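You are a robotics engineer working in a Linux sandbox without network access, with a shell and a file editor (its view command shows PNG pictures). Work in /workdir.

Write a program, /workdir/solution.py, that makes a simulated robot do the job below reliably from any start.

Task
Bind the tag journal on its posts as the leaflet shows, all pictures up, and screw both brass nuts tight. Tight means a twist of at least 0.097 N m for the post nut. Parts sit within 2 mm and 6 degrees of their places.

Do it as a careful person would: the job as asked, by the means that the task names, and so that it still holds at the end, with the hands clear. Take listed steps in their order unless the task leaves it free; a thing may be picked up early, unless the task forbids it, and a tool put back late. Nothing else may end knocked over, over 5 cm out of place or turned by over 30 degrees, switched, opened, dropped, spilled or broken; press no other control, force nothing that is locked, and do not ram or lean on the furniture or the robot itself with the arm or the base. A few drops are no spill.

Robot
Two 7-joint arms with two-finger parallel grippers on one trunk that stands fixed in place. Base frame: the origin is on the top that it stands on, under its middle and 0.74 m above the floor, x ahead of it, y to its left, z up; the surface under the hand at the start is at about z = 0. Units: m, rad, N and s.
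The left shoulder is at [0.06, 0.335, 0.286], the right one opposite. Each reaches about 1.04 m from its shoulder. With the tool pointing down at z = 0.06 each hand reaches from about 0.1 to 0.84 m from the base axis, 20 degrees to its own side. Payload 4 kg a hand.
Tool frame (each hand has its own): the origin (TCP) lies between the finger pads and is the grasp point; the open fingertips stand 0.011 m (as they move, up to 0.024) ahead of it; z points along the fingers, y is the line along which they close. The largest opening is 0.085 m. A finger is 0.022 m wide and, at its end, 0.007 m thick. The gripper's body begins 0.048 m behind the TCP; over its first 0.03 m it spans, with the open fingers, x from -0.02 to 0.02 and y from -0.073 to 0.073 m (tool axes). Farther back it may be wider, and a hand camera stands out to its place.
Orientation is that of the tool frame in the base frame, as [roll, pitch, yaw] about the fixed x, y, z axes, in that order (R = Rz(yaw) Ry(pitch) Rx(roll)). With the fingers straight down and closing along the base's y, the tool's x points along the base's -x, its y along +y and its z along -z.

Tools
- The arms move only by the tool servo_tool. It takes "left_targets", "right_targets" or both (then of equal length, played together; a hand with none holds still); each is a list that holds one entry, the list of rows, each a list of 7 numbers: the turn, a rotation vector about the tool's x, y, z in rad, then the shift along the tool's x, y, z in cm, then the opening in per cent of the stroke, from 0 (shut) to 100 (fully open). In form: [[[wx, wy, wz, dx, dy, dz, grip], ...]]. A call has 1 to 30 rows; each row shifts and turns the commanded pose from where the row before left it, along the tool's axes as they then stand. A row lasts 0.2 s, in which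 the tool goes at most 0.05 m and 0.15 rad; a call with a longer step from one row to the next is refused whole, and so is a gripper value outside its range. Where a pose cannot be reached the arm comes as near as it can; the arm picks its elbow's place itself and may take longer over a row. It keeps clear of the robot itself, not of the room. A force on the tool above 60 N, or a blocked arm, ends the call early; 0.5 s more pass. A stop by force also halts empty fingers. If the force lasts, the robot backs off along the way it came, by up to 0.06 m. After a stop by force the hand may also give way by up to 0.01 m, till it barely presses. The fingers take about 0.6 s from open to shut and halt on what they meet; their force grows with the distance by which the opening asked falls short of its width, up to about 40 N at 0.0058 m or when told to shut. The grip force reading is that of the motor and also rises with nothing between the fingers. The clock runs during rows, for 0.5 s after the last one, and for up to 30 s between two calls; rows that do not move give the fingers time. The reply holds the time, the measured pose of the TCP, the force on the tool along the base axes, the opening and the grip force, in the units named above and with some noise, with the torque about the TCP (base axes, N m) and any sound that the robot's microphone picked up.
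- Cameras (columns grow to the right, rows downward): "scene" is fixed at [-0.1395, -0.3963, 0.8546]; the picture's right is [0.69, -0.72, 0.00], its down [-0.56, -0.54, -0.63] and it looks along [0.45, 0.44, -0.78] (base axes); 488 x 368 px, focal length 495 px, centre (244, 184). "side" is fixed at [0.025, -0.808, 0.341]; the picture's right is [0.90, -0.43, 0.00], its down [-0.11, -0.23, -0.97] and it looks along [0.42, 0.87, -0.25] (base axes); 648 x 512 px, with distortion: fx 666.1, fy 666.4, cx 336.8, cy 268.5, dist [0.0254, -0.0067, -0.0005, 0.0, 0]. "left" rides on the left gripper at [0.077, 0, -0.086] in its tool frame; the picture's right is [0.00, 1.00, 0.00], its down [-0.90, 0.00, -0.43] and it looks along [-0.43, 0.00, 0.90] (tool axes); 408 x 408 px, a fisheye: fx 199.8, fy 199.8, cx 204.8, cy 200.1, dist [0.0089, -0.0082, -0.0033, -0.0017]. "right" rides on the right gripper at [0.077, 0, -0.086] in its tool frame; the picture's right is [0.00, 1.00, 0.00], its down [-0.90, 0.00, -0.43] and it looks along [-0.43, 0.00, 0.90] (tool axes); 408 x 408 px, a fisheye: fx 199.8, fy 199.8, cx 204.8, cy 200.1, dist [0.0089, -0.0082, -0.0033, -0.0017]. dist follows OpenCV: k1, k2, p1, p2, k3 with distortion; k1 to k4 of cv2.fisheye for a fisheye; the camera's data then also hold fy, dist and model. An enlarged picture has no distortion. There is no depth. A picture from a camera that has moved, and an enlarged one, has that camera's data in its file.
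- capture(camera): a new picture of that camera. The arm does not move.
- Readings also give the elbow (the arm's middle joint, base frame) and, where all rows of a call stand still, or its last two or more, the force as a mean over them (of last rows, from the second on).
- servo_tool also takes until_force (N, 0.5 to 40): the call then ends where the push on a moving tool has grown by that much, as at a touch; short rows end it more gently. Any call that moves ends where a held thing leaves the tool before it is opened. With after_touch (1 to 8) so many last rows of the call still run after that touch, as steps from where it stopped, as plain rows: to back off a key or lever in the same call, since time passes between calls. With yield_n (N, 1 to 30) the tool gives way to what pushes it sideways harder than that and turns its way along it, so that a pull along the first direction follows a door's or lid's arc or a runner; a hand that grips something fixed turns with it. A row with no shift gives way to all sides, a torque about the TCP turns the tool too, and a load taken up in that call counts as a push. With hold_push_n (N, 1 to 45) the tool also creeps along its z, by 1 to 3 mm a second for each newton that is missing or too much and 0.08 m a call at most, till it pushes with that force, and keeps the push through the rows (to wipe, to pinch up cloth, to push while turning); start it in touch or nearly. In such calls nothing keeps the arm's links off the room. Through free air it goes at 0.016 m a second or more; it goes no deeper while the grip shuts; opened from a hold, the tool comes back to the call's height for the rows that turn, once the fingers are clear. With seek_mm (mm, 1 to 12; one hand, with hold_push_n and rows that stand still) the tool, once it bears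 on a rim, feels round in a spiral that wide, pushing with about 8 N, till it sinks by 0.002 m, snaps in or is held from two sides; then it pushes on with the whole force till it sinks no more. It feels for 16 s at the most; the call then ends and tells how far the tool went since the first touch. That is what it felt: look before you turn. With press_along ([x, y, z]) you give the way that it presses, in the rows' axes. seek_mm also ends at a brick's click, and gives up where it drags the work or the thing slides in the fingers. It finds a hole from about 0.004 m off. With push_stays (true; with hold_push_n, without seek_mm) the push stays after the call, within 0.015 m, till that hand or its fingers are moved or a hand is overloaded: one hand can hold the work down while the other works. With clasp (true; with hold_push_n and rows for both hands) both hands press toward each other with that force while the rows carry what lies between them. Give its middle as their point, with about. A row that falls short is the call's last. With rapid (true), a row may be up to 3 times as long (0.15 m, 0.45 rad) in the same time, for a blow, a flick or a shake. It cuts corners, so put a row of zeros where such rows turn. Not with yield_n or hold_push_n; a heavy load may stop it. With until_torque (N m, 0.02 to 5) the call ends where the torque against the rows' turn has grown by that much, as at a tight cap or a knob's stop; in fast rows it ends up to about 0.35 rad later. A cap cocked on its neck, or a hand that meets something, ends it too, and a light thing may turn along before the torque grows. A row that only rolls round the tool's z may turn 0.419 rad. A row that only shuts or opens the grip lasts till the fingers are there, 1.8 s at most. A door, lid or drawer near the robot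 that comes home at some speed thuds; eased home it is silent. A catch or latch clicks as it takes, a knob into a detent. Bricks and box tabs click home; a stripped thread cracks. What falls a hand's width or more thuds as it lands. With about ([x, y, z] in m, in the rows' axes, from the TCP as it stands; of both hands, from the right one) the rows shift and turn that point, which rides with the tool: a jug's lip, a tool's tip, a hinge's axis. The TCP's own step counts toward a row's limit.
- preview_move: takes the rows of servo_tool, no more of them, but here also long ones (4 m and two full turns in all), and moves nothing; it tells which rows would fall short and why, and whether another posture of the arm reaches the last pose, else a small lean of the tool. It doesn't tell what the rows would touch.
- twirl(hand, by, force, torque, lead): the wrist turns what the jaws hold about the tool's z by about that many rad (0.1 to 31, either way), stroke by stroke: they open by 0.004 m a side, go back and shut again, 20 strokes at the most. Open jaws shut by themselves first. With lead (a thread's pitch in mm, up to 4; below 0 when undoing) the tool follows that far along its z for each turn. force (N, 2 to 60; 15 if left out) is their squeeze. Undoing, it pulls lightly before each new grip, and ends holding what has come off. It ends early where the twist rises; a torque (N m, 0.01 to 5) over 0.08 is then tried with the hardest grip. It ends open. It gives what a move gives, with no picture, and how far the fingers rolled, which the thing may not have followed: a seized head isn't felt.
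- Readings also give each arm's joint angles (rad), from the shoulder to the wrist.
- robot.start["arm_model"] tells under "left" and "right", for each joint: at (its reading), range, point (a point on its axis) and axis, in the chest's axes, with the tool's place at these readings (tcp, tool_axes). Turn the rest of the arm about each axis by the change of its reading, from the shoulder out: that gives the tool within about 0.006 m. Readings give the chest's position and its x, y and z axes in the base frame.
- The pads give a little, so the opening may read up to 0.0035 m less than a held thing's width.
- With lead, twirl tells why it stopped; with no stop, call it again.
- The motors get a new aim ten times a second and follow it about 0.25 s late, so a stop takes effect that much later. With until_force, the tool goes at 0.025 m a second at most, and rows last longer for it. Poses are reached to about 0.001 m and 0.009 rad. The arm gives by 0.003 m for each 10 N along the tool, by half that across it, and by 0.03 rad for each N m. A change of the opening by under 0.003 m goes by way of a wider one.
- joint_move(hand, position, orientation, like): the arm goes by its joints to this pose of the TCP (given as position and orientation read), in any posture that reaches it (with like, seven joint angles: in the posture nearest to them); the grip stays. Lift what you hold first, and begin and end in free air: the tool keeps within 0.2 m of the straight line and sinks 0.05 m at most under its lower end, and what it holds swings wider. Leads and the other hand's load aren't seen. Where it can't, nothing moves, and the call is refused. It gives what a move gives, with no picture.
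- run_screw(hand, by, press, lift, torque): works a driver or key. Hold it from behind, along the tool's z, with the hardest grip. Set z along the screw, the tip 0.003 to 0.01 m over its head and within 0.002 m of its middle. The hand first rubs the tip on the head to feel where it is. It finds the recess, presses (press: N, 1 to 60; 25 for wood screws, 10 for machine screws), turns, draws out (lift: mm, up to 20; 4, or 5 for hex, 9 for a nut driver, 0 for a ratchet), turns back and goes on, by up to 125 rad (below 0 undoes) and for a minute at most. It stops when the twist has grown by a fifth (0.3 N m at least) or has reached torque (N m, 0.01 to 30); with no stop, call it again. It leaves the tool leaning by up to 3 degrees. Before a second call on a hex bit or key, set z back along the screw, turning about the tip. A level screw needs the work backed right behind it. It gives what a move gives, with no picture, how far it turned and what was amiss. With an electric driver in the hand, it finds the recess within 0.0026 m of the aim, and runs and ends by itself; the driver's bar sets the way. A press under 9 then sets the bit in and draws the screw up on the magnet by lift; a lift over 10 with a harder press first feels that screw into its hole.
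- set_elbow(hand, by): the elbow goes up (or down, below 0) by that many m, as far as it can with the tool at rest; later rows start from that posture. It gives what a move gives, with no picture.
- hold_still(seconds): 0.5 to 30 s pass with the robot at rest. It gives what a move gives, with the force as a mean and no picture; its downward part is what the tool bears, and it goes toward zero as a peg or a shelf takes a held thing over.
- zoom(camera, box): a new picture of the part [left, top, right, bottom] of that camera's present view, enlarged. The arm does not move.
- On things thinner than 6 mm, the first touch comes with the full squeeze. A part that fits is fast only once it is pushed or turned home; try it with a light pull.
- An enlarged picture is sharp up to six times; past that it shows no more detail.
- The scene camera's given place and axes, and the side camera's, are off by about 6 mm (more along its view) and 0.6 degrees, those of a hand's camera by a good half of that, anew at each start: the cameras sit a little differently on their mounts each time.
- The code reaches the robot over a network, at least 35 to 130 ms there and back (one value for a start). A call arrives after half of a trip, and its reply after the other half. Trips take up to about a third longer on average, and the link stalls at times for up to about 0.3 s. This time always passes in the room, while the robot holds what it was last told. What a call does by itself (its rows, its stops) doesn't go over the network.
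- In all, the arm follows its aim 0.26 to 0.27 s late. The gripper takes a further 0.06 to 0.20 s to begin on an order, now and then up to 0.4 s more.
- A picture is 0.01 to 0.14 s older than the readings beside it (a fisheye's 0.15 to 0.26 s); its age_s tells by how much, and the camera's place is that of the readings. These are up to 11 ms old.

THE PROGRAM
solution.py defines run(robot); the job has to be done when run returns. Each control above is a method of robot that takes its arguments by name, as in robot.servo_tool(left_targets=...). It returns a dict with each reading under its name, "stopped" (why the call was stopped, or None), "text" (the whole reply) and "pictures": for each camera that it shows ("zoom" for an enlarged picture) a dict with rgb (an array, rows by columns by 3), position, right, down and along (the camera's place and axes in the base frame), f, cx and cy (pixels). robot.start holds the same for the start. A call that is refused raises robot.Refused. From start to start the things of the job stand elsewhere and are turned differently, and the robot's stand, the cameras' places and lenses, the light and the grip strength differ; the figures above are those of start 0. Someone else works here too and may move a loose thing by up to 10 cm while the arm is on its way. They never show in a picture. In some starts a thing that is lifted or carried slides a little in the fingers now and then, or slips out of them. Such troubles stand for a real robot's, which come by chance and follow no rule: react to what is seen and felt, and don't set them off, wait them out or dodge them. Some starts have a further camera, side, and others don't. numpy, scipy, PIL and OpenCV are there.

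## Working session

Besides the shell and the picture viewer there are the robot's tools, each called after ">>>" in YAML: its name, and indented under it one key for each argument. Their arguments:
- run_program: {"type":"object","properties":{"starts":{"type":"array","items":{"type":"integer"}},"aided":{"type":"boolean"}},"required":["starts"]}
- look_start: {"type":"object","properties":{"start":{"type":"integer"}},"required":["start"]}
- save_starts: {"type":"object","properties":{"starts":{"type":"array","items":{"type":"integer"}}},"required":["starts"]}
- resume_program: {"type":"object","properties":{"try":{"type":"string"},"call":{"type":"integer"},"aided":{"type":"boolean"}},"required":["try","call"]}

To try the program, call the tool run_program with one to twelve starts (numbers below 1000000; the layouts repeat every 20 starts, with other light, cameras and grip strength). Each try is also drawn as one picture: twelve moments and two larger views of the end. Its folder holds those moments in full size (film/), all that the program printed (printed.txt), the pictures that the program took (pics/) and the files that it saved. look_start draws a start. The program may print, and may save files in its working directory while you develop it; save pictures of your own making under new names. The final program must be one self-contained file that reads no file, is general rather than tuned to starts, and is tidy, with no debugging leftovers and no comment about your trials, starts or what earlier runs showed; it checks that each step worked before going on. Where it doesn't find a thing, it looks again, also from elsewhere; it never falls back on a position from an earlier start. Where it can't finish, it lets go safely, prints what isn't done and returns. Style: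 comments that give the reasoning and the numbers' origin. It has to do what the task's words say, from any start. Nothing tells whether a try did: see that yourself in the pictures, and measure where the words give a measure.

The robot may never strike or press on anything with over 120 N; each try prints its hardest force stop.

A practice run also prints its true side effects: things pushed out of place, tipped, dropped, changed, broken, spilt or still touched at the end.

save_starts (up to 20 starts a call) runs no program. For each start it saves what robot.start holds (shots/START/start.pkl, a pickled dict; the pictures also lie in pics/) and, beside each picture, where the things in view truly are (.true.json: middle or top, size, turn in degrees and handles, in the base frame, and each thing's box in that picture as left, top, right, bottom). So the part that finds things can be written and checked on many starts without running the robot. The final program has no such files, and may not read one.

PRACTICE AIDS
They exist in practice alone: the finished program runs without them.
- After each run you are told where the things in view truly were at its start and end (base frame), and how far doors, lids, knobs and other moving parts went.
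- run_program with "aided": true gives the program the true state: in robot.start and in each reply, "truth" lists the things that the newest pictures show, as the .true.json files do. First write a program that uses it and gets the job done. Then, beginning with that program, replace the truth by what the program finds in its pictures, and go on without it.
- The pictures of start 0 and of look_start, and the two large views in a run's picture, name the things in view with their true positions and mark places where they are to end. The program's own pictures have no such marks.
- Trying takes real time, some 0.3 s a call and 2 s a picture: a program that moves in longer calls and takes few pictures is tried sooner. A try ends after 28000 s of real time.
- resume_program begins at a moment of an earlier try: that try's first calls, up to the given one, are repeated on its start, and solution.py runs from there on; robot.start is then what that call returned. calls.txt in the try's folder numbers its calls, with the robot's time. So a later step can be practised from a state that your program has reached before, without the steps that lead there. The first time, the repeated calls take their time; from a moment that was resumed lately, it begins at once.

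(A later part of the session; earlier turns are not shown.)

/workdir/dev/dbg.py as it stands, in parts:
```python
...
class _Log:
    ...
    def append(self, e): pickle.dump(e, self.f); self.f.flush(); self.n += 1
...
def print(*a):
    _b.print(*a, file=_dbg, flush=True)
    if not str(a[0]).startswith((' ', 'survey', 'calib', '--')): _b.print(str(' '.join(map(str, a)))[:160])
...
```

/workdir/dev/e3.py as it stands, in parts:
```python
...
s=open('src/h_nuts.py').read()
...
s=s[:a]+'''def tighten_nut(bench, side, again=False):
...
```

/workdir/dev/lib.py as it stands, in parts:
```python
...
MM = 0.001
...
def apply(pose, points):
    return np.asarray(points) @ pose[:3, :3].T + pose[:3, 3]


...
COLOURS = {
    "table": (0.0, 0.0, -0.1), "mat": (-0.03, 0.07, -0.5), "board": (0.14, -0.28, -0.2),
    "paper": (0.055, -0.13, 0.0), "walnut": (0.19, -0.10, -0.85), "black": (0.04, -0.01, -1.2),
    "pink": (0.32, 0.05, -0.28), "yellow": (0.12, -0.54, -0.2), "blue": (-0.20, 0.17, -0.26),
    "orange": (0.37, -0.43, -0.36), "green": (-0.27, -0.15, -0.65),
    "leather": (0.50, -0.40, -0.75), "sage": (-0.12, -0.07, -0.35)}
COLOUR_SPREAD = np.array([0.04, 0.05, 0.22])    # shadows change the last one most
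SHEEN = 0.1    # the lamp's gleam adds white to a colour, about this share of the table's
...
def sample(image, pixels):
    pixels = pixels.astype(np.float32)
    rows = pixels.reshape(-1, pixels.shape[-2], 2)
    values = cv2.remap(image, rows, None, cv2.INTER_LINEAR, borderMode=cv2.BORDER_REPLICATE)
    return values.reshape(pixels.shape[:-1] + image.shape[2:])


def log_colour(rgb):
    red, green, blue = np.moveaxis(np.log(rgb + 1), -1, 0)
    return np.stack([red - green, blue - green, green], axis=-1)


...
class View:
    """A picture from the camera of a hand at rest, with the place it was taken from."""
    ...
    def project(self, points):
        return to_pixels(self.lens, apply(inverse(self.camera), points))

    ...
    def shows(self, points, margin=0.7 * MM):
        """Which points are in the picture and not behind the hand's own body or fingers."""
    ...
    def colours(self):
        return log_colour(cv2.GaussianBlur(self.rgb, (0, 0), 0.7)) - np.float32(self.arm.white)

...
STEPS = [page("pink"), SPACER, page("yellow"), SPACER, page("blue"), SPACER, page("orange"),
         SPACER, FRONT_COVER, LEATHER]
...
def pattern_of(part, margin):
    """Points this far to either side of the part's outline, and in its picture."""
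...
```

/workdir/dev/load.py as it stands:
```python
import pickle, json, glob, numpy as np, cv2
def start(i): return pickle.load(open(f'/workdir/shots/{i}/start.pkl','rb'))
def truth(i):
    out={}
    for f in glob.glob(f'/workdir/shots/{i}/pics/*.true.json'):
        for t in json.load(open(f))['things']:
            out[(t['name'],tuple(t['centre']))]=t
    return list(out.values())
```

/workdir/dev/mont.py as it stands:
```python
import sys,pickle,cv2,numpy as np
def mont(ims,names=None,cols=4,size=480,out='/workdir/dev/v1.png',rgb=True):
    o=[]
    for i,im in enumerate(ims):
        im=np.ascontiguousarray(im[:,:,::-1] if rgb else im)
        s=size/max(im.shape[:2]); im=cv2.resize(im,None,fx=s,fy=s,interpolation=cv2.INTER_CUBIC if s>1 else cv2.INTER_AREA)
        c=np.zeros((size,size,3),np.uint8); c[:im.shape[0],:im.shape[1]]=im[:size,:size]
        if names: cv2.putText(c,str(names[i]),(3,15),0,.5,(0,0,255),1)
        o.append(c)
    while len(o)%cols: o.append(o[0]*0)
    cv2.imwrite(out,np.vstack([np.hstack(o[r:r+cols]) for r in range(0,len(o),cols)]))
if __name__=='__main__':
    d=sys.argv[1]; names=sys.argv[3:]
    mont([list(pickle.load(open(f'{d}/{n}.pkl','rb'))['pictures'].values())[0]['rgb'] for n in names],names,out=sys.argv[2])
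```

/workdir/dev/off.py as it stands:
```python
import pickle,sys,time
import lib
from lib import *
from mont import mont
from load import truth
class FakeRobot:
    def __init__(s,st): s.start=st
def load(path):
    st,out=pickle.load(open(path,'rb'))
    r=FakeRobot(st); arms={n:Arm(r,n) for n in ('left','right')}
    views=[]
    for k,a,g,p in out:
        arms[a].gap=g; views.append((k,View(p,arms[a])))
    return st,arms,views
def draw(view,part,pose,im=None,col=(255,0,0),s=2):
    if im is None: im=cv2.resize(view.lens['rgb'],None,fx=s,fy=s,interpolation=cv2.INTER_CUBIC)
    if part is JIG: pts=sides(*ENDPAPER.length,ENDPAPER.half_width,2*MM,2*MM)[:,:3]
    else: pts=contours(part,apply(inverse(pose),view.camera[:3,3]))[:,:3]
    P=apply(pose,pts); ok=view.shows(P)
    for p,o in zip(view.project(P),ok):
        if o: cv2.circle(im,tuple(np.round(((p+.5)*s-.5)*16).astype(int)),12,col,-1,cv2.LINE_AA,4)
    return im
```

View /workdir/dev/v2.png

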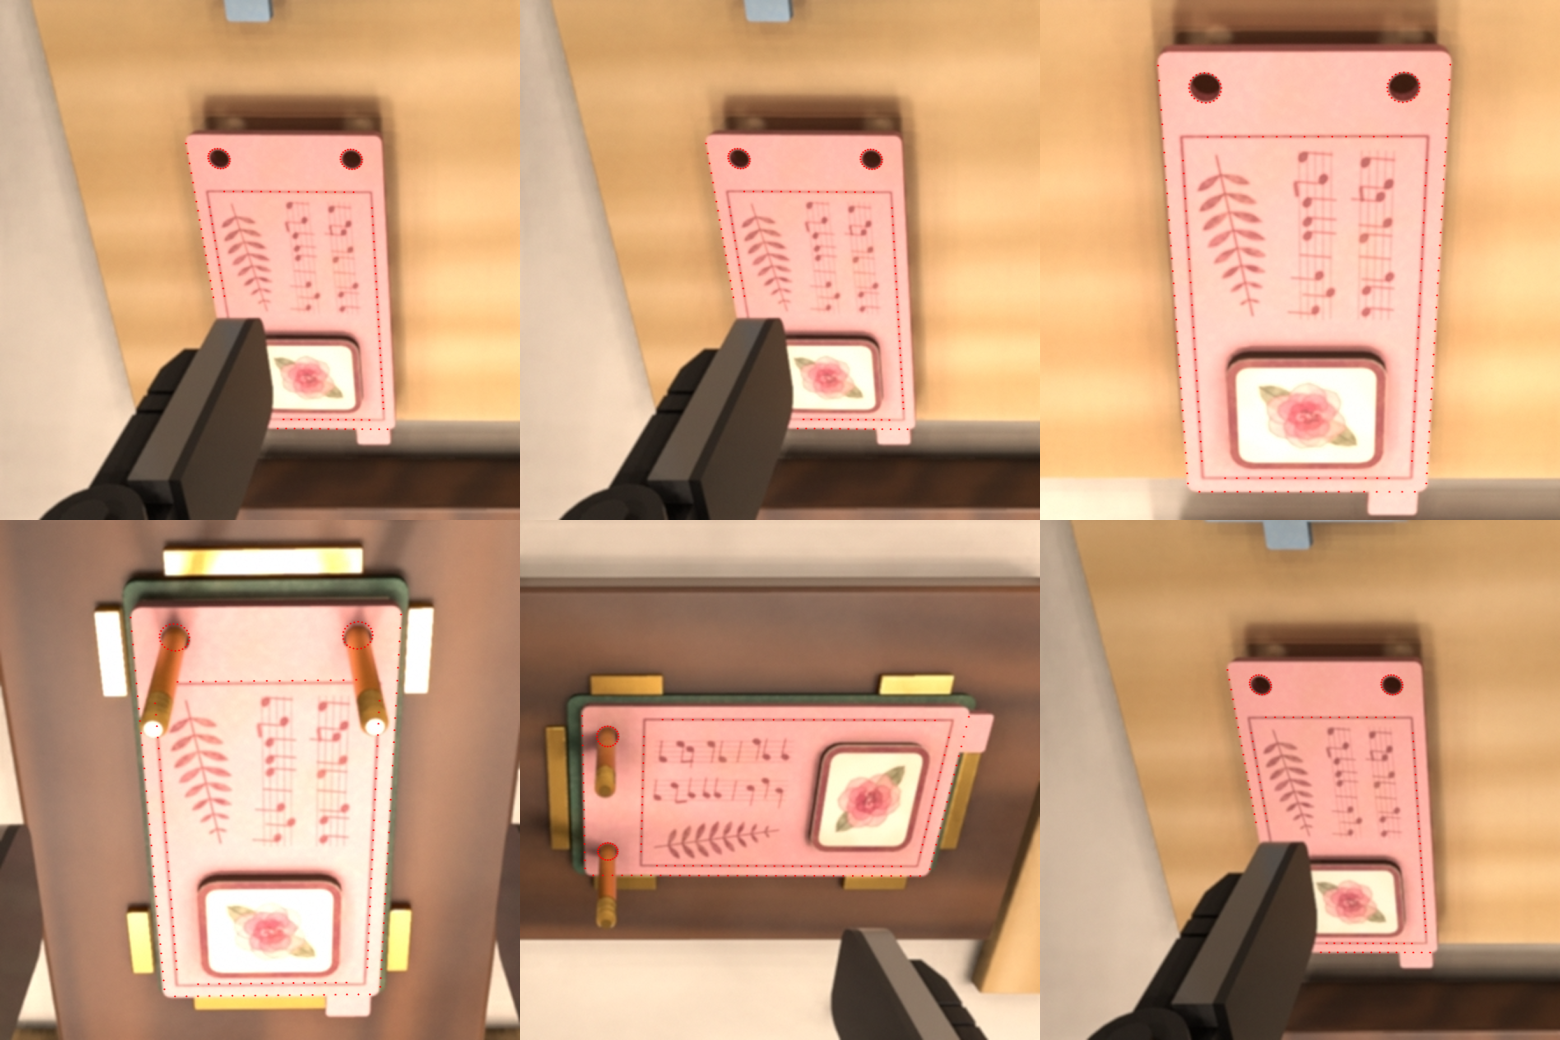

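View /workdir/dev/v1.png

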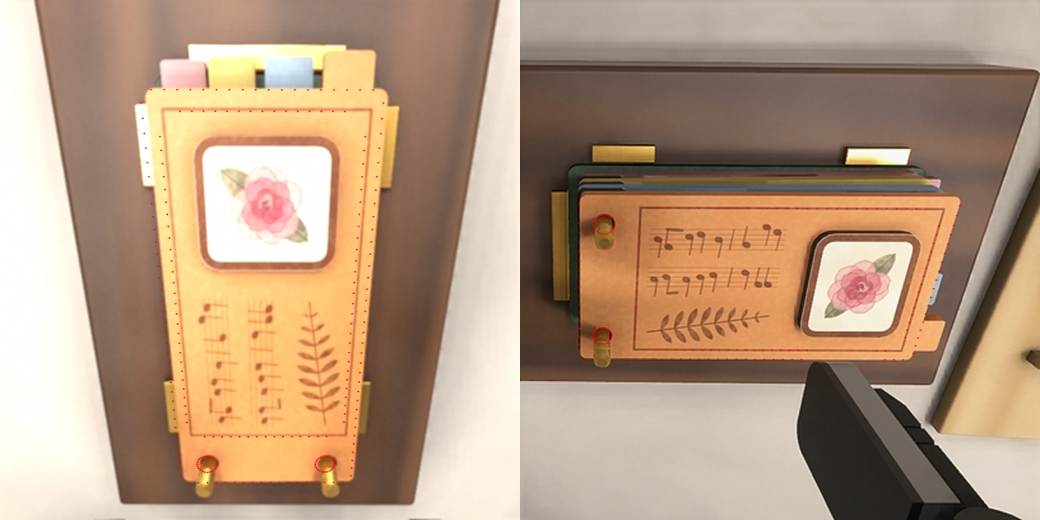

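```bash
cd /workdir/dev; cat > q12.py <<'EOF'
import glob,sys,pickle
from off import *
PARTS={p.name:p for p in STEPS}
class A: pass
def stream(run):
    f=open(f'{run}/log.pkl','rb'); pickle.load(f); k=-1
    while f.peek(1):
        try: e=pickle.load(f)
        except Exception: return
        k+=1
        a=A(); a.gap=e['gap']; a.mount=e['mount']; a.white=e['white']; a.name=e['arm']; a.pose=e['tool']
        e['a']=a; e['k']=k; yield e
def like(c,mean,most):
    rgb = np.exp(np.array([mean[0], 0, mean[1]]) + mean[2])
    gleam = log_colour(255 * (rgb + SHEEN)) - log_colour(255 * rgb)
    whiten = np.linalg.cholesky(np.linalg.inv(np.diag(COLOUR_SPREAD ** 2) + np.outer(gleam, gleam)))
    off=c-np.float32(mean); off[...,0]+=np.maximum(mean[0]-most,0)
    return (1+((off@np.float32(whiten))**2).sum(-1)/4)**-4
if __name__=='__main__':
  out=[]
  for run in sorted(glob.glob('../runs/03[368]_start*'))[int(sys.argv[1])::2]:
    try:
      for e in stream(run):
        if e['kind']!='locate' or 'page' not in e['part'] or not (e['q']>.7 or e['q']==0): continue
        v=View(e['lens'],e['a']); P=pattern_of(PARTS[e['part']],2*MM); pts=apply(e['pose'],P.points); seen=v.shows(pts)
        if seen.mean()<.3: continue
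        c=sample(v.colours(),v.project(pts[seen])); w=P.weights[seen]/seen.mean()
        out.append(dict(run=run[8:],k=e['k'],part=e['part'].split()[0],q=e['q'],c=c,w=w,white=e['white']))
    except Exception as x: print(run,x)
  pickle.dump(out,open(f'q12_{sys.argv[1]}.pkl','wb'))
EOF
(timeout 500 python3 q12.py 0 & timeout 500 python3 q12.py 1; wait); cat > q12r.py <<'EOF'
from q12 import *
D=pickle.load(open('q12_0.pkl','rb'))+pickle.load(open('q12_1.pkl','rb')); print(len(D))
PG=['pink','yellow','blue','orange']
def scores(d,floor,top=256):
    c=d['c']; most=np.maximum(np.log(top)-(c[:,2]+d['white'][2])-d['white'][0],floor)
    L={n:like(c,m,most) for n,m in COLOURS.items()}; t=sum(L.values())
    return {n:float(L[n]/t@d['w']) for n in PG}
for floor,top in ((9,256),(-9,256),(0.12,256),(0.2,256),(0.12,250)):
    S=[scores(d,floor,top) for d in D]; print('floor',floor,top)
    for n in PG:
        own=np.array([s[n] for s,d in zip(S,D) if d['part']==n and d['q']>0])
        print(' ',n,'own pct',np.percentile(own,[0,1,5,50]).round(2),'worst other',{m:round(max(s[m] for s,d in zip(S,D) if d['part']==n and d['q']>0),2) for m in PG if m!=n})
    print('  none:',[(d['run'][:3]+d['run'][9:],d['k'],d['part'][0],round(s[d['part']],2)) for s,d in zip(S,D) if d['q']==0 and s[d['part']]>.08])
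EOF
timeout 300 python3 q12r.py
```

```text
../runs/033_start103 'tool'
../runs/033_start105 'tool'
../runs/033_start107 'tool'
../runs/033_start109 'tool'
../runs/033_start34 'tool'
../runs/033_start84 'tool'
../runs/033_start104 'tool'
../runs/033_start106 'tool'
../runs/033_start108 'tool'
../runs/033_start114 'tool'
../runs/033_start80 'tool'
../runs/033_start88 'tool'
639
floor 9 256
  pink own pct [0.14 0.34 0.39 0.84] worst other {'yellow': 0.0, 'blue': 0.0, 'orange': 0.01}
  yellow own pct [0.44 0.53 0.65 0.96] worst other {'pink': -0.08, 'blue': -0.0, 'orange': 0.0}
  blue own pct [0.67 0.68 0.7  0.97] worst other {'pink': -0.0, 'yellow': 0.0, 'orange': -0.0}
  orange own pct [0.44 0.47 0.63 0.92] worst other {'pink': -0.08, 'yellow': 0.25, 'blue': -0.0}
  none: [('038123', 61, 'o', 0.4), ('038127', 26, 'p', 0.36), ('038127', 30, 'p', 0.56), ('038127', 31, 'p', 0.19), ('036115', 50, 'y', 0.3), ('036119', 28, 'p', 0.31), ('03688', 173, 'p', 0.13)]
floor -9 256
  pink own pct [0.36 0.4  0.52 0.83] worst other {'yellow': 0.0, 'blue': 0.0, 'orange': 0.01}
  yellow own pct [0.34 0.41 0.55 0.85] worst other {'pink': -0.09, 'blue': -0.0, 'orange': 0.22}
  blue own pct [0.67 0.68 0.7  0.97] worst other {'pink': -0.0, 'yellow': 0.0, 'orange': -0.0}
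  orange own pct [0.47 0.54 0.66 0.91] worst other {'pink': -0.1, 'yellow': 0.06, 'blue': -0.0}
  none: [('038123', 61, 'o', 0.61), ('038127', 26, 'p', 0.67), ('038127', 27, 'p', 0.52), ('038127', 30, 'p', 0.59), ('038127', 31, 'p', 0.37), ('038127', 50, 'p', 0.22), ('036115', 50, 'y', 0.17), ('036119', 28, 'p', 0.6), ('03688', 173, 'p', 0.28)]
floor 0.12 256
  pink own pct [0.39 0.44 0.53 0.84] worst other {'yellow': 0.0, 'blue': 0.0, 'orange': 0.01}
  yellow own pct [0.26 0.4  0.52 0.84] worst other {'pink': -0.09, 'blue': -0.0, 'orange': 0.23}
  blue own pct [0.67 0.68 0.7  0.97] worst other {'pink': -0.0, 'yellow': 0.0, 'orange': -0.0}
  orange own pct [0.47 0.55 0.67 0.91] worst other {'pink': -0.1, 'yellow': 0.06, 'blue': -0.0}
  none: [('038123', 61, 'o', 0.71), ('038127', 26, 'p', 0.7), ('038127', 27, 'p', 0.51), ('038127', 30, 'p', 0.59), ('038127', 31, 'p', 0.37), ('038127', 50, 'p', 0.12), ('036115', 50, 'y', 0.16), ('036119', 28, 'p', 0.66), ('03688', 173, 'p', 0.31)]
floor 0.2 256
  pink own pct [0.4  0.45 0.48 0.85] worst other {'yellow': 0.0, 'blue': 0.0, 'orange': 0.01}
  yellow own pct [0.39 0.48 0.62 0.93] worst other {'pink': -0.09, 'blue': -0.0, 'orange': 0.06}
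  blue own pct [0.67 0.68 0.7  0.97] worst other {'pink': -0.0, 'yellow': 0.0, 'orange': -0.0}
  orange own pct [0.47 0.55 0.67 0.91] worst other {'pink': -0.08, 'yellow': 0.13, 'blue': -0.0}
  none: [('038123', 61, 'o', 0.6), ('038127', 26, 'p', 0.6), ('038127', 27, 'p', 0.34), ('038127', 30, 'p', 0.59), ('038127', 31, 'p', 0.33), ('036115', 50, 'y', 0.24), ('036119', 28, 'p', 0.55), ('03688', 173, 'p', 0.24)]
floor 0.12 250
  pink own pct [0.39 0.43 0.53 0.84] worst other {'yellow': 0.0, 'blue': 0.0, 'orange': 0.01}
  yellow own pct [0.26 0.36 0.5  0.81] worst other {'pink': -0.09, 'blue': -0.0, 'orange': 0.24}
  blue own pct [0.67 0.68 0.7  0.97] worst other {'pink': -0.0, 'yellow': 0.0, 'orange': -0.0}
  orange own pct [0.49 0.54 0.67 0.91] worst other {'pink': -0.1, 'yellow': 0.07, 'blue': -0.0}
  none: [('038123', 61, 'o', 0.71), ('038127', 26, 'p', 0.7), ('038127', 27, 'p', 0.51), ('038127', 30, 'p', 0.59), ('038127', 31, 'p', 0.37), ('038127', 50, 'p', 0.12), ('036115', 50, 'y', 0.15), ('036119', 28, 'p', 0.66), ('03688', 173, 'p', 0.3)]
```

```bash
cd /workdir/dev; cat > q12r.py <<'EOF'
from q12 import *
D=pickle.load(open('q12_0.pkl','rb'))+pickle.load(open('q12_1.pkl','rb')); print(len(D))
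PG=['pink','yellow','blue','orange']
def scores(d,rel):
    c=d['c']; most=np.log(256)-(c[:,2]+d['white'][2])-d['white'][0]
    L={n:like(c,m,np.maximum(most,rel*m[0])) for n,m in COLOURS.items()}; t=sum(L.values())
    return {n:float(L[n]/t@d['w']) for n in PG}
for rel in (1,.4,.5,.6,.7):
    S=[scores(d,rel) for d in D]; print('rel',rel)
    for n in PG:
        own=np.array([s[n] for s,d in zip(S,D) if d['part']==n and d['q']>0])
        print(' ',n,'own pct',np.percentile(own,[0,1,5,50]).round(2),'worst other',{m:round(max(s[m] for s,d in zip(S,D) if d['part']==n and d['q']>0),2) for m in PG if m!=n})
    print('  none:',[(d['run'][:3]+d['run'][9:],d['k'],d['part'][0],round(s[d['part']],2)) for s,d in zip(S,D) if d['q']==0 and s[d['part']]>.08])
EOF
timeout 300 python3 q12r.py; cd ../runs;  for s in 121; do echo == $s; grep -n -B14 -A6 -E "^Trouble" 038_start$s/debug.txt | cut -c1-200 | head -70; done
```

```text
639
rel 1
  pink own pct [0.14 0.34 0.39 0.84] worst other {'yellow': 0.0, 'blue': 0.0, 'orange': 0.01}
  yellow own pct [0.44 0.53 0.65 0.96] worst other {'pink': -0.08, 'blue': -0.0, 'orange': 0.0}
  blue own pct [0.67 0.68 0.7  0.97] worst other {'pink': -0.0, 'yellow': 0.0, 'orange': -0.0}
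  orange own pct [0.44 0.47 0.63 0.92] worst other {'pink': -0.08, 'yellow': 0.25, 'blue': -0.0}
  none: [('038123', 61, 'o', 0.4), ('038127', 26, 'p', 0.36), ('038127', 30, 'p', 0.56), ('038127', 31, 'p', 0.19), ('036115', 50, 'y', 0.3), ('036119', 28, 'p', 0.31), ('03688', 173, 'p', 0.13)]
rel 0.4
  pink own pct [0.39 0.44 0.53 0.84] worst other {'yellow': 0.0, 'blue': 0.0, 'orange': 0.01}
  yellow own pct [0.44 0.45 0.61 0.9 ] worst other {'pink': -0.09, 'blue': -0.0, 'orange': 0.14}
  blue own pct [0.67 0.68 0.7  0.97] worst other {'pink': -0.0, 'yellow': 0.0, 'orange': -0.0}
  orange own pct [0.47 0.55 0.66 0.91] worst other {'pink': -0.09, 'yellow': 0.09, 'blue': -0.0}
  none: [('038123', 61, 'o', 0.62), ('038127', 26, 'p', 0.69), ('038127', 27, 'p', 0.5), ('038127', 30, 'p', 0.59), ('038127', 31, 'p', 0.37), ('038127', 50, 'p', 0.11), ('036115', 50, 'y', 0.22), ('036119', 28, 'p', 0.66), ('03688', 173, 'p', 0.3)]
rel 0.5
  pink own pct [0.4  0.44 0.52 0.85] worst other {'yellow': 0.0, 'blue': 0.0, 'orange': 0.01}
  yellow own pct [0.46 0.49 0.62 0.93] worst other {'pink': -0.09, 'blue': -0.0, 'orange': 0.08}
  blue own pct [0.67 0.68 0.7  0.97] worst other {'pink': -0.0, 'yellow': 0.0, 'orange': -0.0}
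  orange own pct [0.47 0.55 0.66 0.91] worst other {'pink': -0.09, 'yellow': 0.12, 'blue': -0.0}
  none: [('038123', 61, 'o', 0.58), ('038127', 26, 'p', 0.66), ('038127', 27, 'p', 0.43), ('038127', 30, 'p', 0.59), ('038127', 31, 'p', 0.36), ('036115', 50, 'y', 0.25), ('036119', 28, 'p', 0.62), ('03688', 173, 'p', 0.27)]
rel 0.6
  pink own pct [0.4  0.45 0.49 0.85] worst other {'yellow': 0.0, 'blue': 0.0, 'orange': 0.01}
  yellow own pct [0.47 0.51 0.63 0.95] worst other {'pink': -0.09, 'blue': -0.0, 'orange': 0.03}
  blue own pct [0.67 0.68 0.7  0.97] worst other {'pink': -0.0, 'yellow': 0.0, 'orange': -0.0}
  orange own pct [0.47 0.55 0.67 0.91] worst other {'pink': -0.08, 'yellow': 0.15, 'blue': -0.0}
  none: [('038123', 61, 'o', 0.55), ('038127', 26, 'p', 0.62), ('038127', 27, 'p', 0.36), ('038127', 30, 'p', 0.59), ('038127', 31, 'p', 0.34), ('036115', 50, 'y', 0.28), ('036119', 28, 'p', 0.57), ('03688', 173, 'p', 0.25)]
rel 0.7
  pink own pct [0.4  0.41 0.47 0.85] worst other {'yellow': 0.0, 'blue': 0.0, 'orange': 0.01}
  yellow own pct [0.47 0.52 0.64 0.96] worst other {'pink': -0.09, 'blue': -0.0, 'orange': 0.01}
  blue own pct [0.67 0.68 0.7  0.97] worst other {'pink': -0.0, 'yellow': 0.0, 'orange': -0.0}
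  orange own pct [0.48 0.53 0.67 0.91] worst other {'pink': -0.08, 'yellow': 0.18, 'blue': -0.0}
  none: [('038123', 61, 'o', 0.53), ('038127', 26, 'p', 0.57), ('038127', 27, 'p', 0.29), ('038127', 30, 'p', 0.59), ('038127', 31, 'p', 0.3), ('036115', 50, 'y', 0.29), ('036119', 28, 'p', 0.51), ('03688', 173, 'p', 0.22)]
== 121
207-    left [('until_force', 5)] stop=None at [143.5, -35.1, 39.4] aim-err [0.0, -0.6, -0.2] goal [143.5, -34.5, 39.6] F [ 0.1 -0.8 -0.3] gap 0.0269
208-    left [('until_force', 3)] stop=6 (left hand): TOUCH at [143.3, -34.3, 31.7] aim-err [-0.2, 0.2, 0.0] goal [143.5, -34.5, 27.0] F [-0.7  0.5  1.2] gap 0.0269
209-    left [('until_force', 5)] stop=None at [135.0, -32.6, 39.1] aim-err [-0.3, -0.3, -0.5] goal [135.3, -32.3, 39.6] F [-0.5  0.1  0.3] gap 0.0269
210-    left [('until_force', 3)] stop=6 (left hand): TOUCH at [134.3, -32.6, 31.7] aim-err [-0.9, -0.3, -0.0] goal [135.3, -32.3, 27.0] F [-0.9  0.   1.2] gap 0.0269
211-    left [('until_force', 5)] stop=None at [133.3, -40.7, 39.1] aim-err [0.2, -0.2, -0.5] goal [133.1, -40.5, 39.6] F [-0.4  0.1 -0.4] gap 0.0269
212-    left [('until_force', 3)] stop=7 (left hand): TOUCH at [132.9, -40.9, 31.7] aim-err [-0.2, -0.4, -0.0] goal [133.1, -40.5, 27.0] F [-0.5  0.7  2. ] gap 0.0269
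213-    left [('until_force', 5)] stop=None at [142.6, -40.1, 40.0] aim-err [-0.9, 0.4, 0.4] goal [143.5, -40.5, 39.6] F [ 0.   0.6 -0.2] gap 0.0269
214-    left [('until_force', 3)] stop=7 (left hand): TOUCH at [142.3, -40.7, 31.7] aim-err [-1.1, -0.3, -0.0] goal [143.5, -40.5, 27.0] F [-0.2 -0.2  0.3] gap 0.0269
215-    left [('until_force', 5)] stop=None at [140.8, -32.6, 40.1] aim-err [-0.5, -0.3, 0.5] goal [141.3, -32.3, 39.6] F [-1.  -0.1  0.1] gap 0.0269
216-    left [('until_force', 3)] stop=6 (left hand): TOUCH at [141.1, -32.5, 31.6] aim-err [-0.1, -0.2, -0.0] goal [141.3, -32.3, 27.0] F [-1.5  0.2  0.1] gap 0.0269
217-    left [('until_force', 5)] stop=None at [138.3, -43.0, 39.8] aim-err [0.0, 0.5, 0.2] goal [138.3, -43.5, 39.6] F [ 0.7 -0.7 -1. ] gap 0.0269
218-    left [('until_force', 3)] stop=6 (left hand): TOUCH at [139.1, -42.6, 31.6] aim-err [0.8, 0.8, -0.0] goal [138.3, -43.5, 27.0] F [ 0.6 -0.1  0.1] gap 0.0269
219-    left [('until_force', 5)] stop=None at [145.0, -37.6, 39.0] aim-err [0.7, -0.1, -0.6] goal [144.3, -37.5, 39.6] F [-0.4 -0.4 -0.4] gap 0.0269
220-    left [('until_force', 3)] stop=6 (left hand): TOUCH at [144.7, -37.2, 31.5] aim-err [0.4, 0.3, -0.0] goal [144.3, -37.5, 27.0] F [ 0.  -0.2  0.5] gap 0.0269
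221:Trouble (screw on the second nut): there is no room for the fingers
222-    left [] stop=None at [317.4, 570.3, 251.6] aim-err [-2.4, 0.3, 1.6] goal [319.8, 570.0, 250.0] F [-0.07 -0.15  0.08] gap 0.0852
223-    right [] stop=None at [322.3, 170.2, 249.7] aim-err [2.5, 0.2, -0.3] goal [319.8, 170.0, 250.0] F [-0.18  0.21  0.28] gap 0.0849
224-    right [] stop=None at [319.7, -400.3, 252.1] aim-err [-0.1, -0.3, 2.1] goal [319.8, -400.0, 250.0] F [ 0.16 -0.13 -0.26] gap 0.0849
225-survey (1,) leaflet [437.3, 109.3, -0.0] rpy [0.0, -0.0, 0.7]
226-  fit#122+1 right front  q=0.99 [249.5, 141.4, 59.8] rpy [0.0, -0.0, -90.2] | d [-0.0, -0.1, -0.1] rpy [0.0, -0.0, -0.1]
227-  postnut#123 q=0.30 [234.3, 143.6, 71.1] d [2.1, 0.7, 4.7]
--
241-    left [('until_force', 5)] stop=None at [143.4, -35.6, 41.8] aim-err [-0.3, -0.8, 1.1] goal [143.7, -34.8, 40.7] F [ 0.4  0.7 -1.1] gap 0.0269
242-    left [('until_force', 3)] stop=7 (left hand): TOUCH at [143.3, -34.8, 31.4] aim-err [-0.4, 0.1, -0.0] goal [143.7, -34.8, 28.1] F [ 0.8 -0.6  1. ] gap 0.0269
243-    left [('until_force', 5)] stop=None at [135.1, -32.2, 41.5] aim-err [-0.4, 0.4, 0.8] goal [135.5, -32.6, 40.7] F [ 0.4  0.2 -0.4] gap 0.0269
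244-    left [('until_force', 3)] stop=7 (left hand): TOUCH at [135.0, -32.9, 31.7] aim-err [-0.5, -0.3, -0.0] goal [135.5, -32.6, 28.1] F [-0.5  0.2  0.4] gap 0.0269
245-    left [('until_force', 5)] stop=None at [132.7, -40.1, 41.8] aim-err [-0.6, 0.7, 1.1] goal [133.3, -40.8, 40.7] F [ 0.3  0.9 -0.5] gap 0.0269
246-    left [('until_force', 3)] stop=7 (left hand): TOUCH at [133.3, -40.4, 31.6] aim-err [0.0, 0.4, -0.0] goal [133.3, -40.8, 28.1] F [-0.1  0.4 -0.1] gap 0.0269
247-    left [('until_force', 5)] stop=None at [143.2, -40.4, 41.3] aim-err [-0.5, 0.4, 0.6] goal [143.7, -40.8, 40.7] F [ 0.5  0.1 -1.9] gap 0.0269
248-    left [('until_force', 3)] stop=7 (left hand): TOUCH at [143.8, -40.1, 31.4] aim-err [0.1, 0.7, -0.0] goal [143.7, -40.8, 28.1] F [0.8 0.  0. ] gap 0.0269
249-    left [('until_force', 5)] stop=None at [137.9, -43.2, 42.1] aim-err [-0.6, 0.6, 1.4] goal [138.5, -43.8, 40.7] F [ 0.2 -0.8  0.2] gap 0.0269
250-    left [('until_force', 3)] stop=7 (left hand): TOUCH at [138.1, -43.2, 31.8] aim-err [-0.4, 0.5, -0.0] goal [138.5, -43.8, 28.1] F [-0.1 -0.1  1.3] gap 0.0269
251-    left [('until_force', 5)] stop=None at [140.3, -32.7, 41.4] aim-err [-1.2, -0.1, 0.7] goal [141.5, -32.6, 40.7] F [0.1 0.8 0.7] gap 0.0269
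252-    left [('until_force', 3)] stop=7 (left hand): TOUCH at [140.5, -32.2, 31.8] aim-err [-0.9, 0.4, -0.0] goal [141.5, -32.6, 28.1] F [-0.3  0.7  0.2] gap 0.0269
253-    left [('until_force', 5)] stop=None at [143.7, -37.9, 39.3] aim-err [-0.8, -0.1, -1.4] goal [144.5, -37.8, 40.7] F [-0.4 -0.2 -0.1] gap 0.0269
254-    left [('until_force', 3)] stop=7 (left hand): TOUCH at [143.9, -38.5, 31.7] aim-err [-0.6, -0.7, -0.0] goal [144.5, -37.8, 28.1] F [0.6 0.2 0.5] gap 0.0269
255:Trouble (screw on the second nut): there is no room for the fingers
256-    left [] stop=None at [300.8, 471.7, 247.1] aim-err [-0.4, 1.7, -2.9] goal [301.2, 470.0, 250.0] F [-0.09 -0.21  0.29] gap 0.0852
257-    right [] stop=None at [302.4, 70.0, 252.4] aim-err [1.2, 0.0, 2.4] goal [301.2, 70.0, 250.0] F [ 0.17  0.1  -0.07] gap 0.085
258-survey (2,) leaflet [437.3, 109.3, -0.0] rpy [0.0, -0.0, 0.7]
259-  fit#139+1 right front  q=0.99 [249.6, 141.3, 59.7] rpy [0.0, 0.1, -90.3] | d [0.1, 0.1, -0.2] rpy [0.0, 0.1, -0.1]
260-  postnut#140 q=0.25 [233.6, 143.9, 69.8] d [1.6, 0.9, 3.5]
261-  nut#142 left guess [150.9, -31.5, 19.0] -> ([138.7, -38.0, 6.6], 0, [0.0, 0.0, 1.0]) [0.92] [0, 0]
```

```bash
cd /workdir/runs; sed -n '188,206p;261,275p' 038_start121/debug.txt | cut -c1-200; cd ../dev; timeout 100 python3 v.py 038_start121 142 143
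```

```text
  postnut#102 q=0.81 [267.6, 140.4, 67.9] d [-0.4, -1.6, -2.0]
  fit#104+1 right front  q=0.90 [249.4, 141.2, 59.8] rpy [0.0, 0.4, -90.6] | d [-0.3, 0.1, -0.1] rpy [0.0, 0.4, -0.1]
    right [('until_force', 3)] stop=None at [267.3, 140.2, 89.6] aim-err [-0.3, -0.2, -0.9] goal [267.6, 140.4, 90.5] F [0.2 0.2 0.2] gap 0.0268
    twirl 31 0.11 -> True [269.0, 140.1, 89.4] |fingers rolled: 2.182|strokes: 3|stopped: the twist at the wrist rose to the torque asked for
    twirl 1.0 0.135 -> True [270.2, 139.1, 89.3] |fingers rolled: 0.035|strokes: 2|stopped: the twist at the wrist rose to the torque asked for
  postnut#105 q=0.84 [267.7, 140.9, 68.3] d [-0.8, -1.3, -1.3]
  fit#107+1 right front  q=0.91 [249.6, 141.4, 59.8] rpy [0.0, 0.1, -90.1] | d [-0.2, 0.2, -0.1] rpy [0.0, 0.1, 0.5]
    right [] stop=None at [383.0, -479.8, 340.3] aim-err [3.0, 0.2, 0.3] goal [380.0, -480.0, 340.0] F [-0.01 -0.01 -0.13] gap 0.0269
  nut#108 left guess [152.2, -36.8, 19.0] -> ([138.3, -37.5, 5.0], 0, [0.0, 0.0, 1.0]) [0.94] [0, 0]
    left [('until_force', 5)] stop=None at [137.9, -37.4, 38.5] aim-err [-0.4, 0.1, -1.1] goal [138.3, -37.5, 39.6] F [0.3 0.3 0.1] gap 0.0269
    left [('until_force', 3)] stop=6 (left hand): TOUCH at [138.6, -37.3, 31.5] aim-err [0.4, 0.2, 0.0] goal [138.3, -37.5, 27.0] F [ 0.8 -0.3  0.9] gap 0.0269
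    left [('until_force', 5)] stop=None at [138.2, -37.7, 40.2] aim-err [-0.1, -0.2, 0.6] goal [138.3, -37.5, 39.6] F [ 0.6 -0.7 -0.7] gap 0.0269
    left [('until_force', 3)] stop=7 (left hand): TOUCH at [138.5, -37.4, 31.8] aim-err [0.2, 0.1, 0.0] goal [138.3, -37.5, 27.0] F [-0.4  0.   0.9] gap 0.0269
    left [('until_force', 5)] stop=None at [138.0, -36.8, 38.7] aim-err [-0.3, 0.7, -0.9] goal [138.3, -37.5, 39.6] F [-0.7 -0.5 -0.5] gap 0.0269
    left [('until_force', 3)] stop=6 (left hand): TOUCH at [137.5, -37.5, 31.8] aim-err [-0.7, -0.1, -0.0] goal [138.3, -37.5, 27.0] F [-0.4 -0.1  0.8] gap 0.0269
    left [('until_force', 5)] stop=None at [137.6, -37.1, 39.6] aim-err [-0.7, 0.4, 0.0] goal [138.3, -37.5, 39.6] F [0.5 0.7 0.2] gap 0.0269
    left [('until_force', 3)] stop=6 (left hand): TOUCH at [138.2, -37.4, 31.5] aim-err [-0.0, 0.0, -0.0] goal [138.3, -37.5, 27.0] F [0.5 0.5 0.7] gap 0.0269
    left [('until_force', 5)] stop=None at [140.2, -43.1, 39.4] aim-err [-1.1, -0.4, -0.2] goal [141.3, -42.7, 39.6] F [ 0.1  0.4 -0.5] gap 0.0269
    left [('until_force', 3)] stop=7 (left hand): TOUCH at [140.6, -42.8, 31.7] aim-err [-0.6, -0.1, -0.0] goal [141.3, -42.7, 27.0] F [ 0.8  0.3 -0.3] gap 0.0269
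  nut#142 left guess [150.9, -31.5, 19.0] -> ([138.7, -38.0, 6.6], 0, [0.0, 0.0, 1.0]) [0.92] [0, 0]
    left [('until_force', 5)] stop=None at [138.1, -38.5, 40.9] aim-err [-0.6, -0.5, -0.3] goal [138.7, -38.0, 41.2] F [-0.7  0.  -0.6] gap 0.0263
    left [('until_force', 3)] stop=7 (left hand): TOUCH at [138.0, -38.3, 31.9] aim-err [-0.7, -0.3, -0.0] goal [138.7, -38.0, 28.6] F [-0.7 -0.4  0.5] gap 0.0263
    left [('until_force', 5)] stop=None at [137.6, -38.0, 40.6] aim-err [-1.1, -0.0, -0.6] goal [138.7, -38.0, 41.2] F [ 1.2 -1.1 -0.4] gap 0.0263
    left [('until_force', 3)] stop=7 (left hand): TOUCH at [138.6, -37.4, 31.6] aim-err [-0.1, 0.6, 0.0] goal [138.7, -38.0, 28.6] F [-1.  -0.3  0.1] gap 0.0263
    left [('until_force', 5)] stop=None at [137.7, -38.2, 41.5] aim-err [-1.0, -0.2, 0.3] goal [138.7, -38.0, 41.2] F [-0.7 -0.1  0.2] gap 0.0263
    left [('until_force', 3)] stop=7 (left hand): TOUCH at [137.2, -38.6, 31.6] aim-err [-1.5, -0.6, -0.0] goal [138.7, -38.0, 28.6] F [-0.6 -0.2  0.4] gap 0.0263
    left [('until_force', 5)] stop=None at [138.3, -38.7, 40.2] aim-err [-0.4, -0.7, -1.0] goal [138.7, -38.0, 41.2] F [-0.3 -0.4  0. ] gap 0.0263
    left [('until_force', 3)] stop=7 (left hand): TOUCH at [138.2, -38.1, 31.8] aim-err [-0.5, -0.0, -0.0] goal [138.7, -38.0, 28.6] F [ 0.7 -0.2  0.3] gap 0.0263
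    left [('until_force', 5)] stop=None at [137.9, -38.6, 40.5] aim-err [-0.8, -0.6, -0.7] goal [138.7, -38.0, 41.2] F [-0.9 -0.3 -0.4] gap 0.0263
    left [('until_force', 3)] stop=None at [138.9, -38.3, 28.0] aim-err [0.2, -0.3, -0.6] goal [138.7, -38.0, 28.6] F [-0.5 -0.1  0.2] gap 0.0263
    gap asked 0.0000 got 0.0145 F [ 0.02 -0.09 -0.16] at [138.5, -39.1, 28.7] aim-err [-0.2, -1.1, -0.5]
    picked t=1769.5 cost 0.36 [138.7, -38.0, 29.2] rpy [180.0, 0.0, -0.0] grip force 42.1
  jig#144 score 0.89 d [-3.4, -1.6, 0.0] rpy [0.0, -0.1, -0.5]
  heldnut#144 q=0.96 [230.8, 139.8, 88.1] d [0.2, 0.1, -0.3]
```

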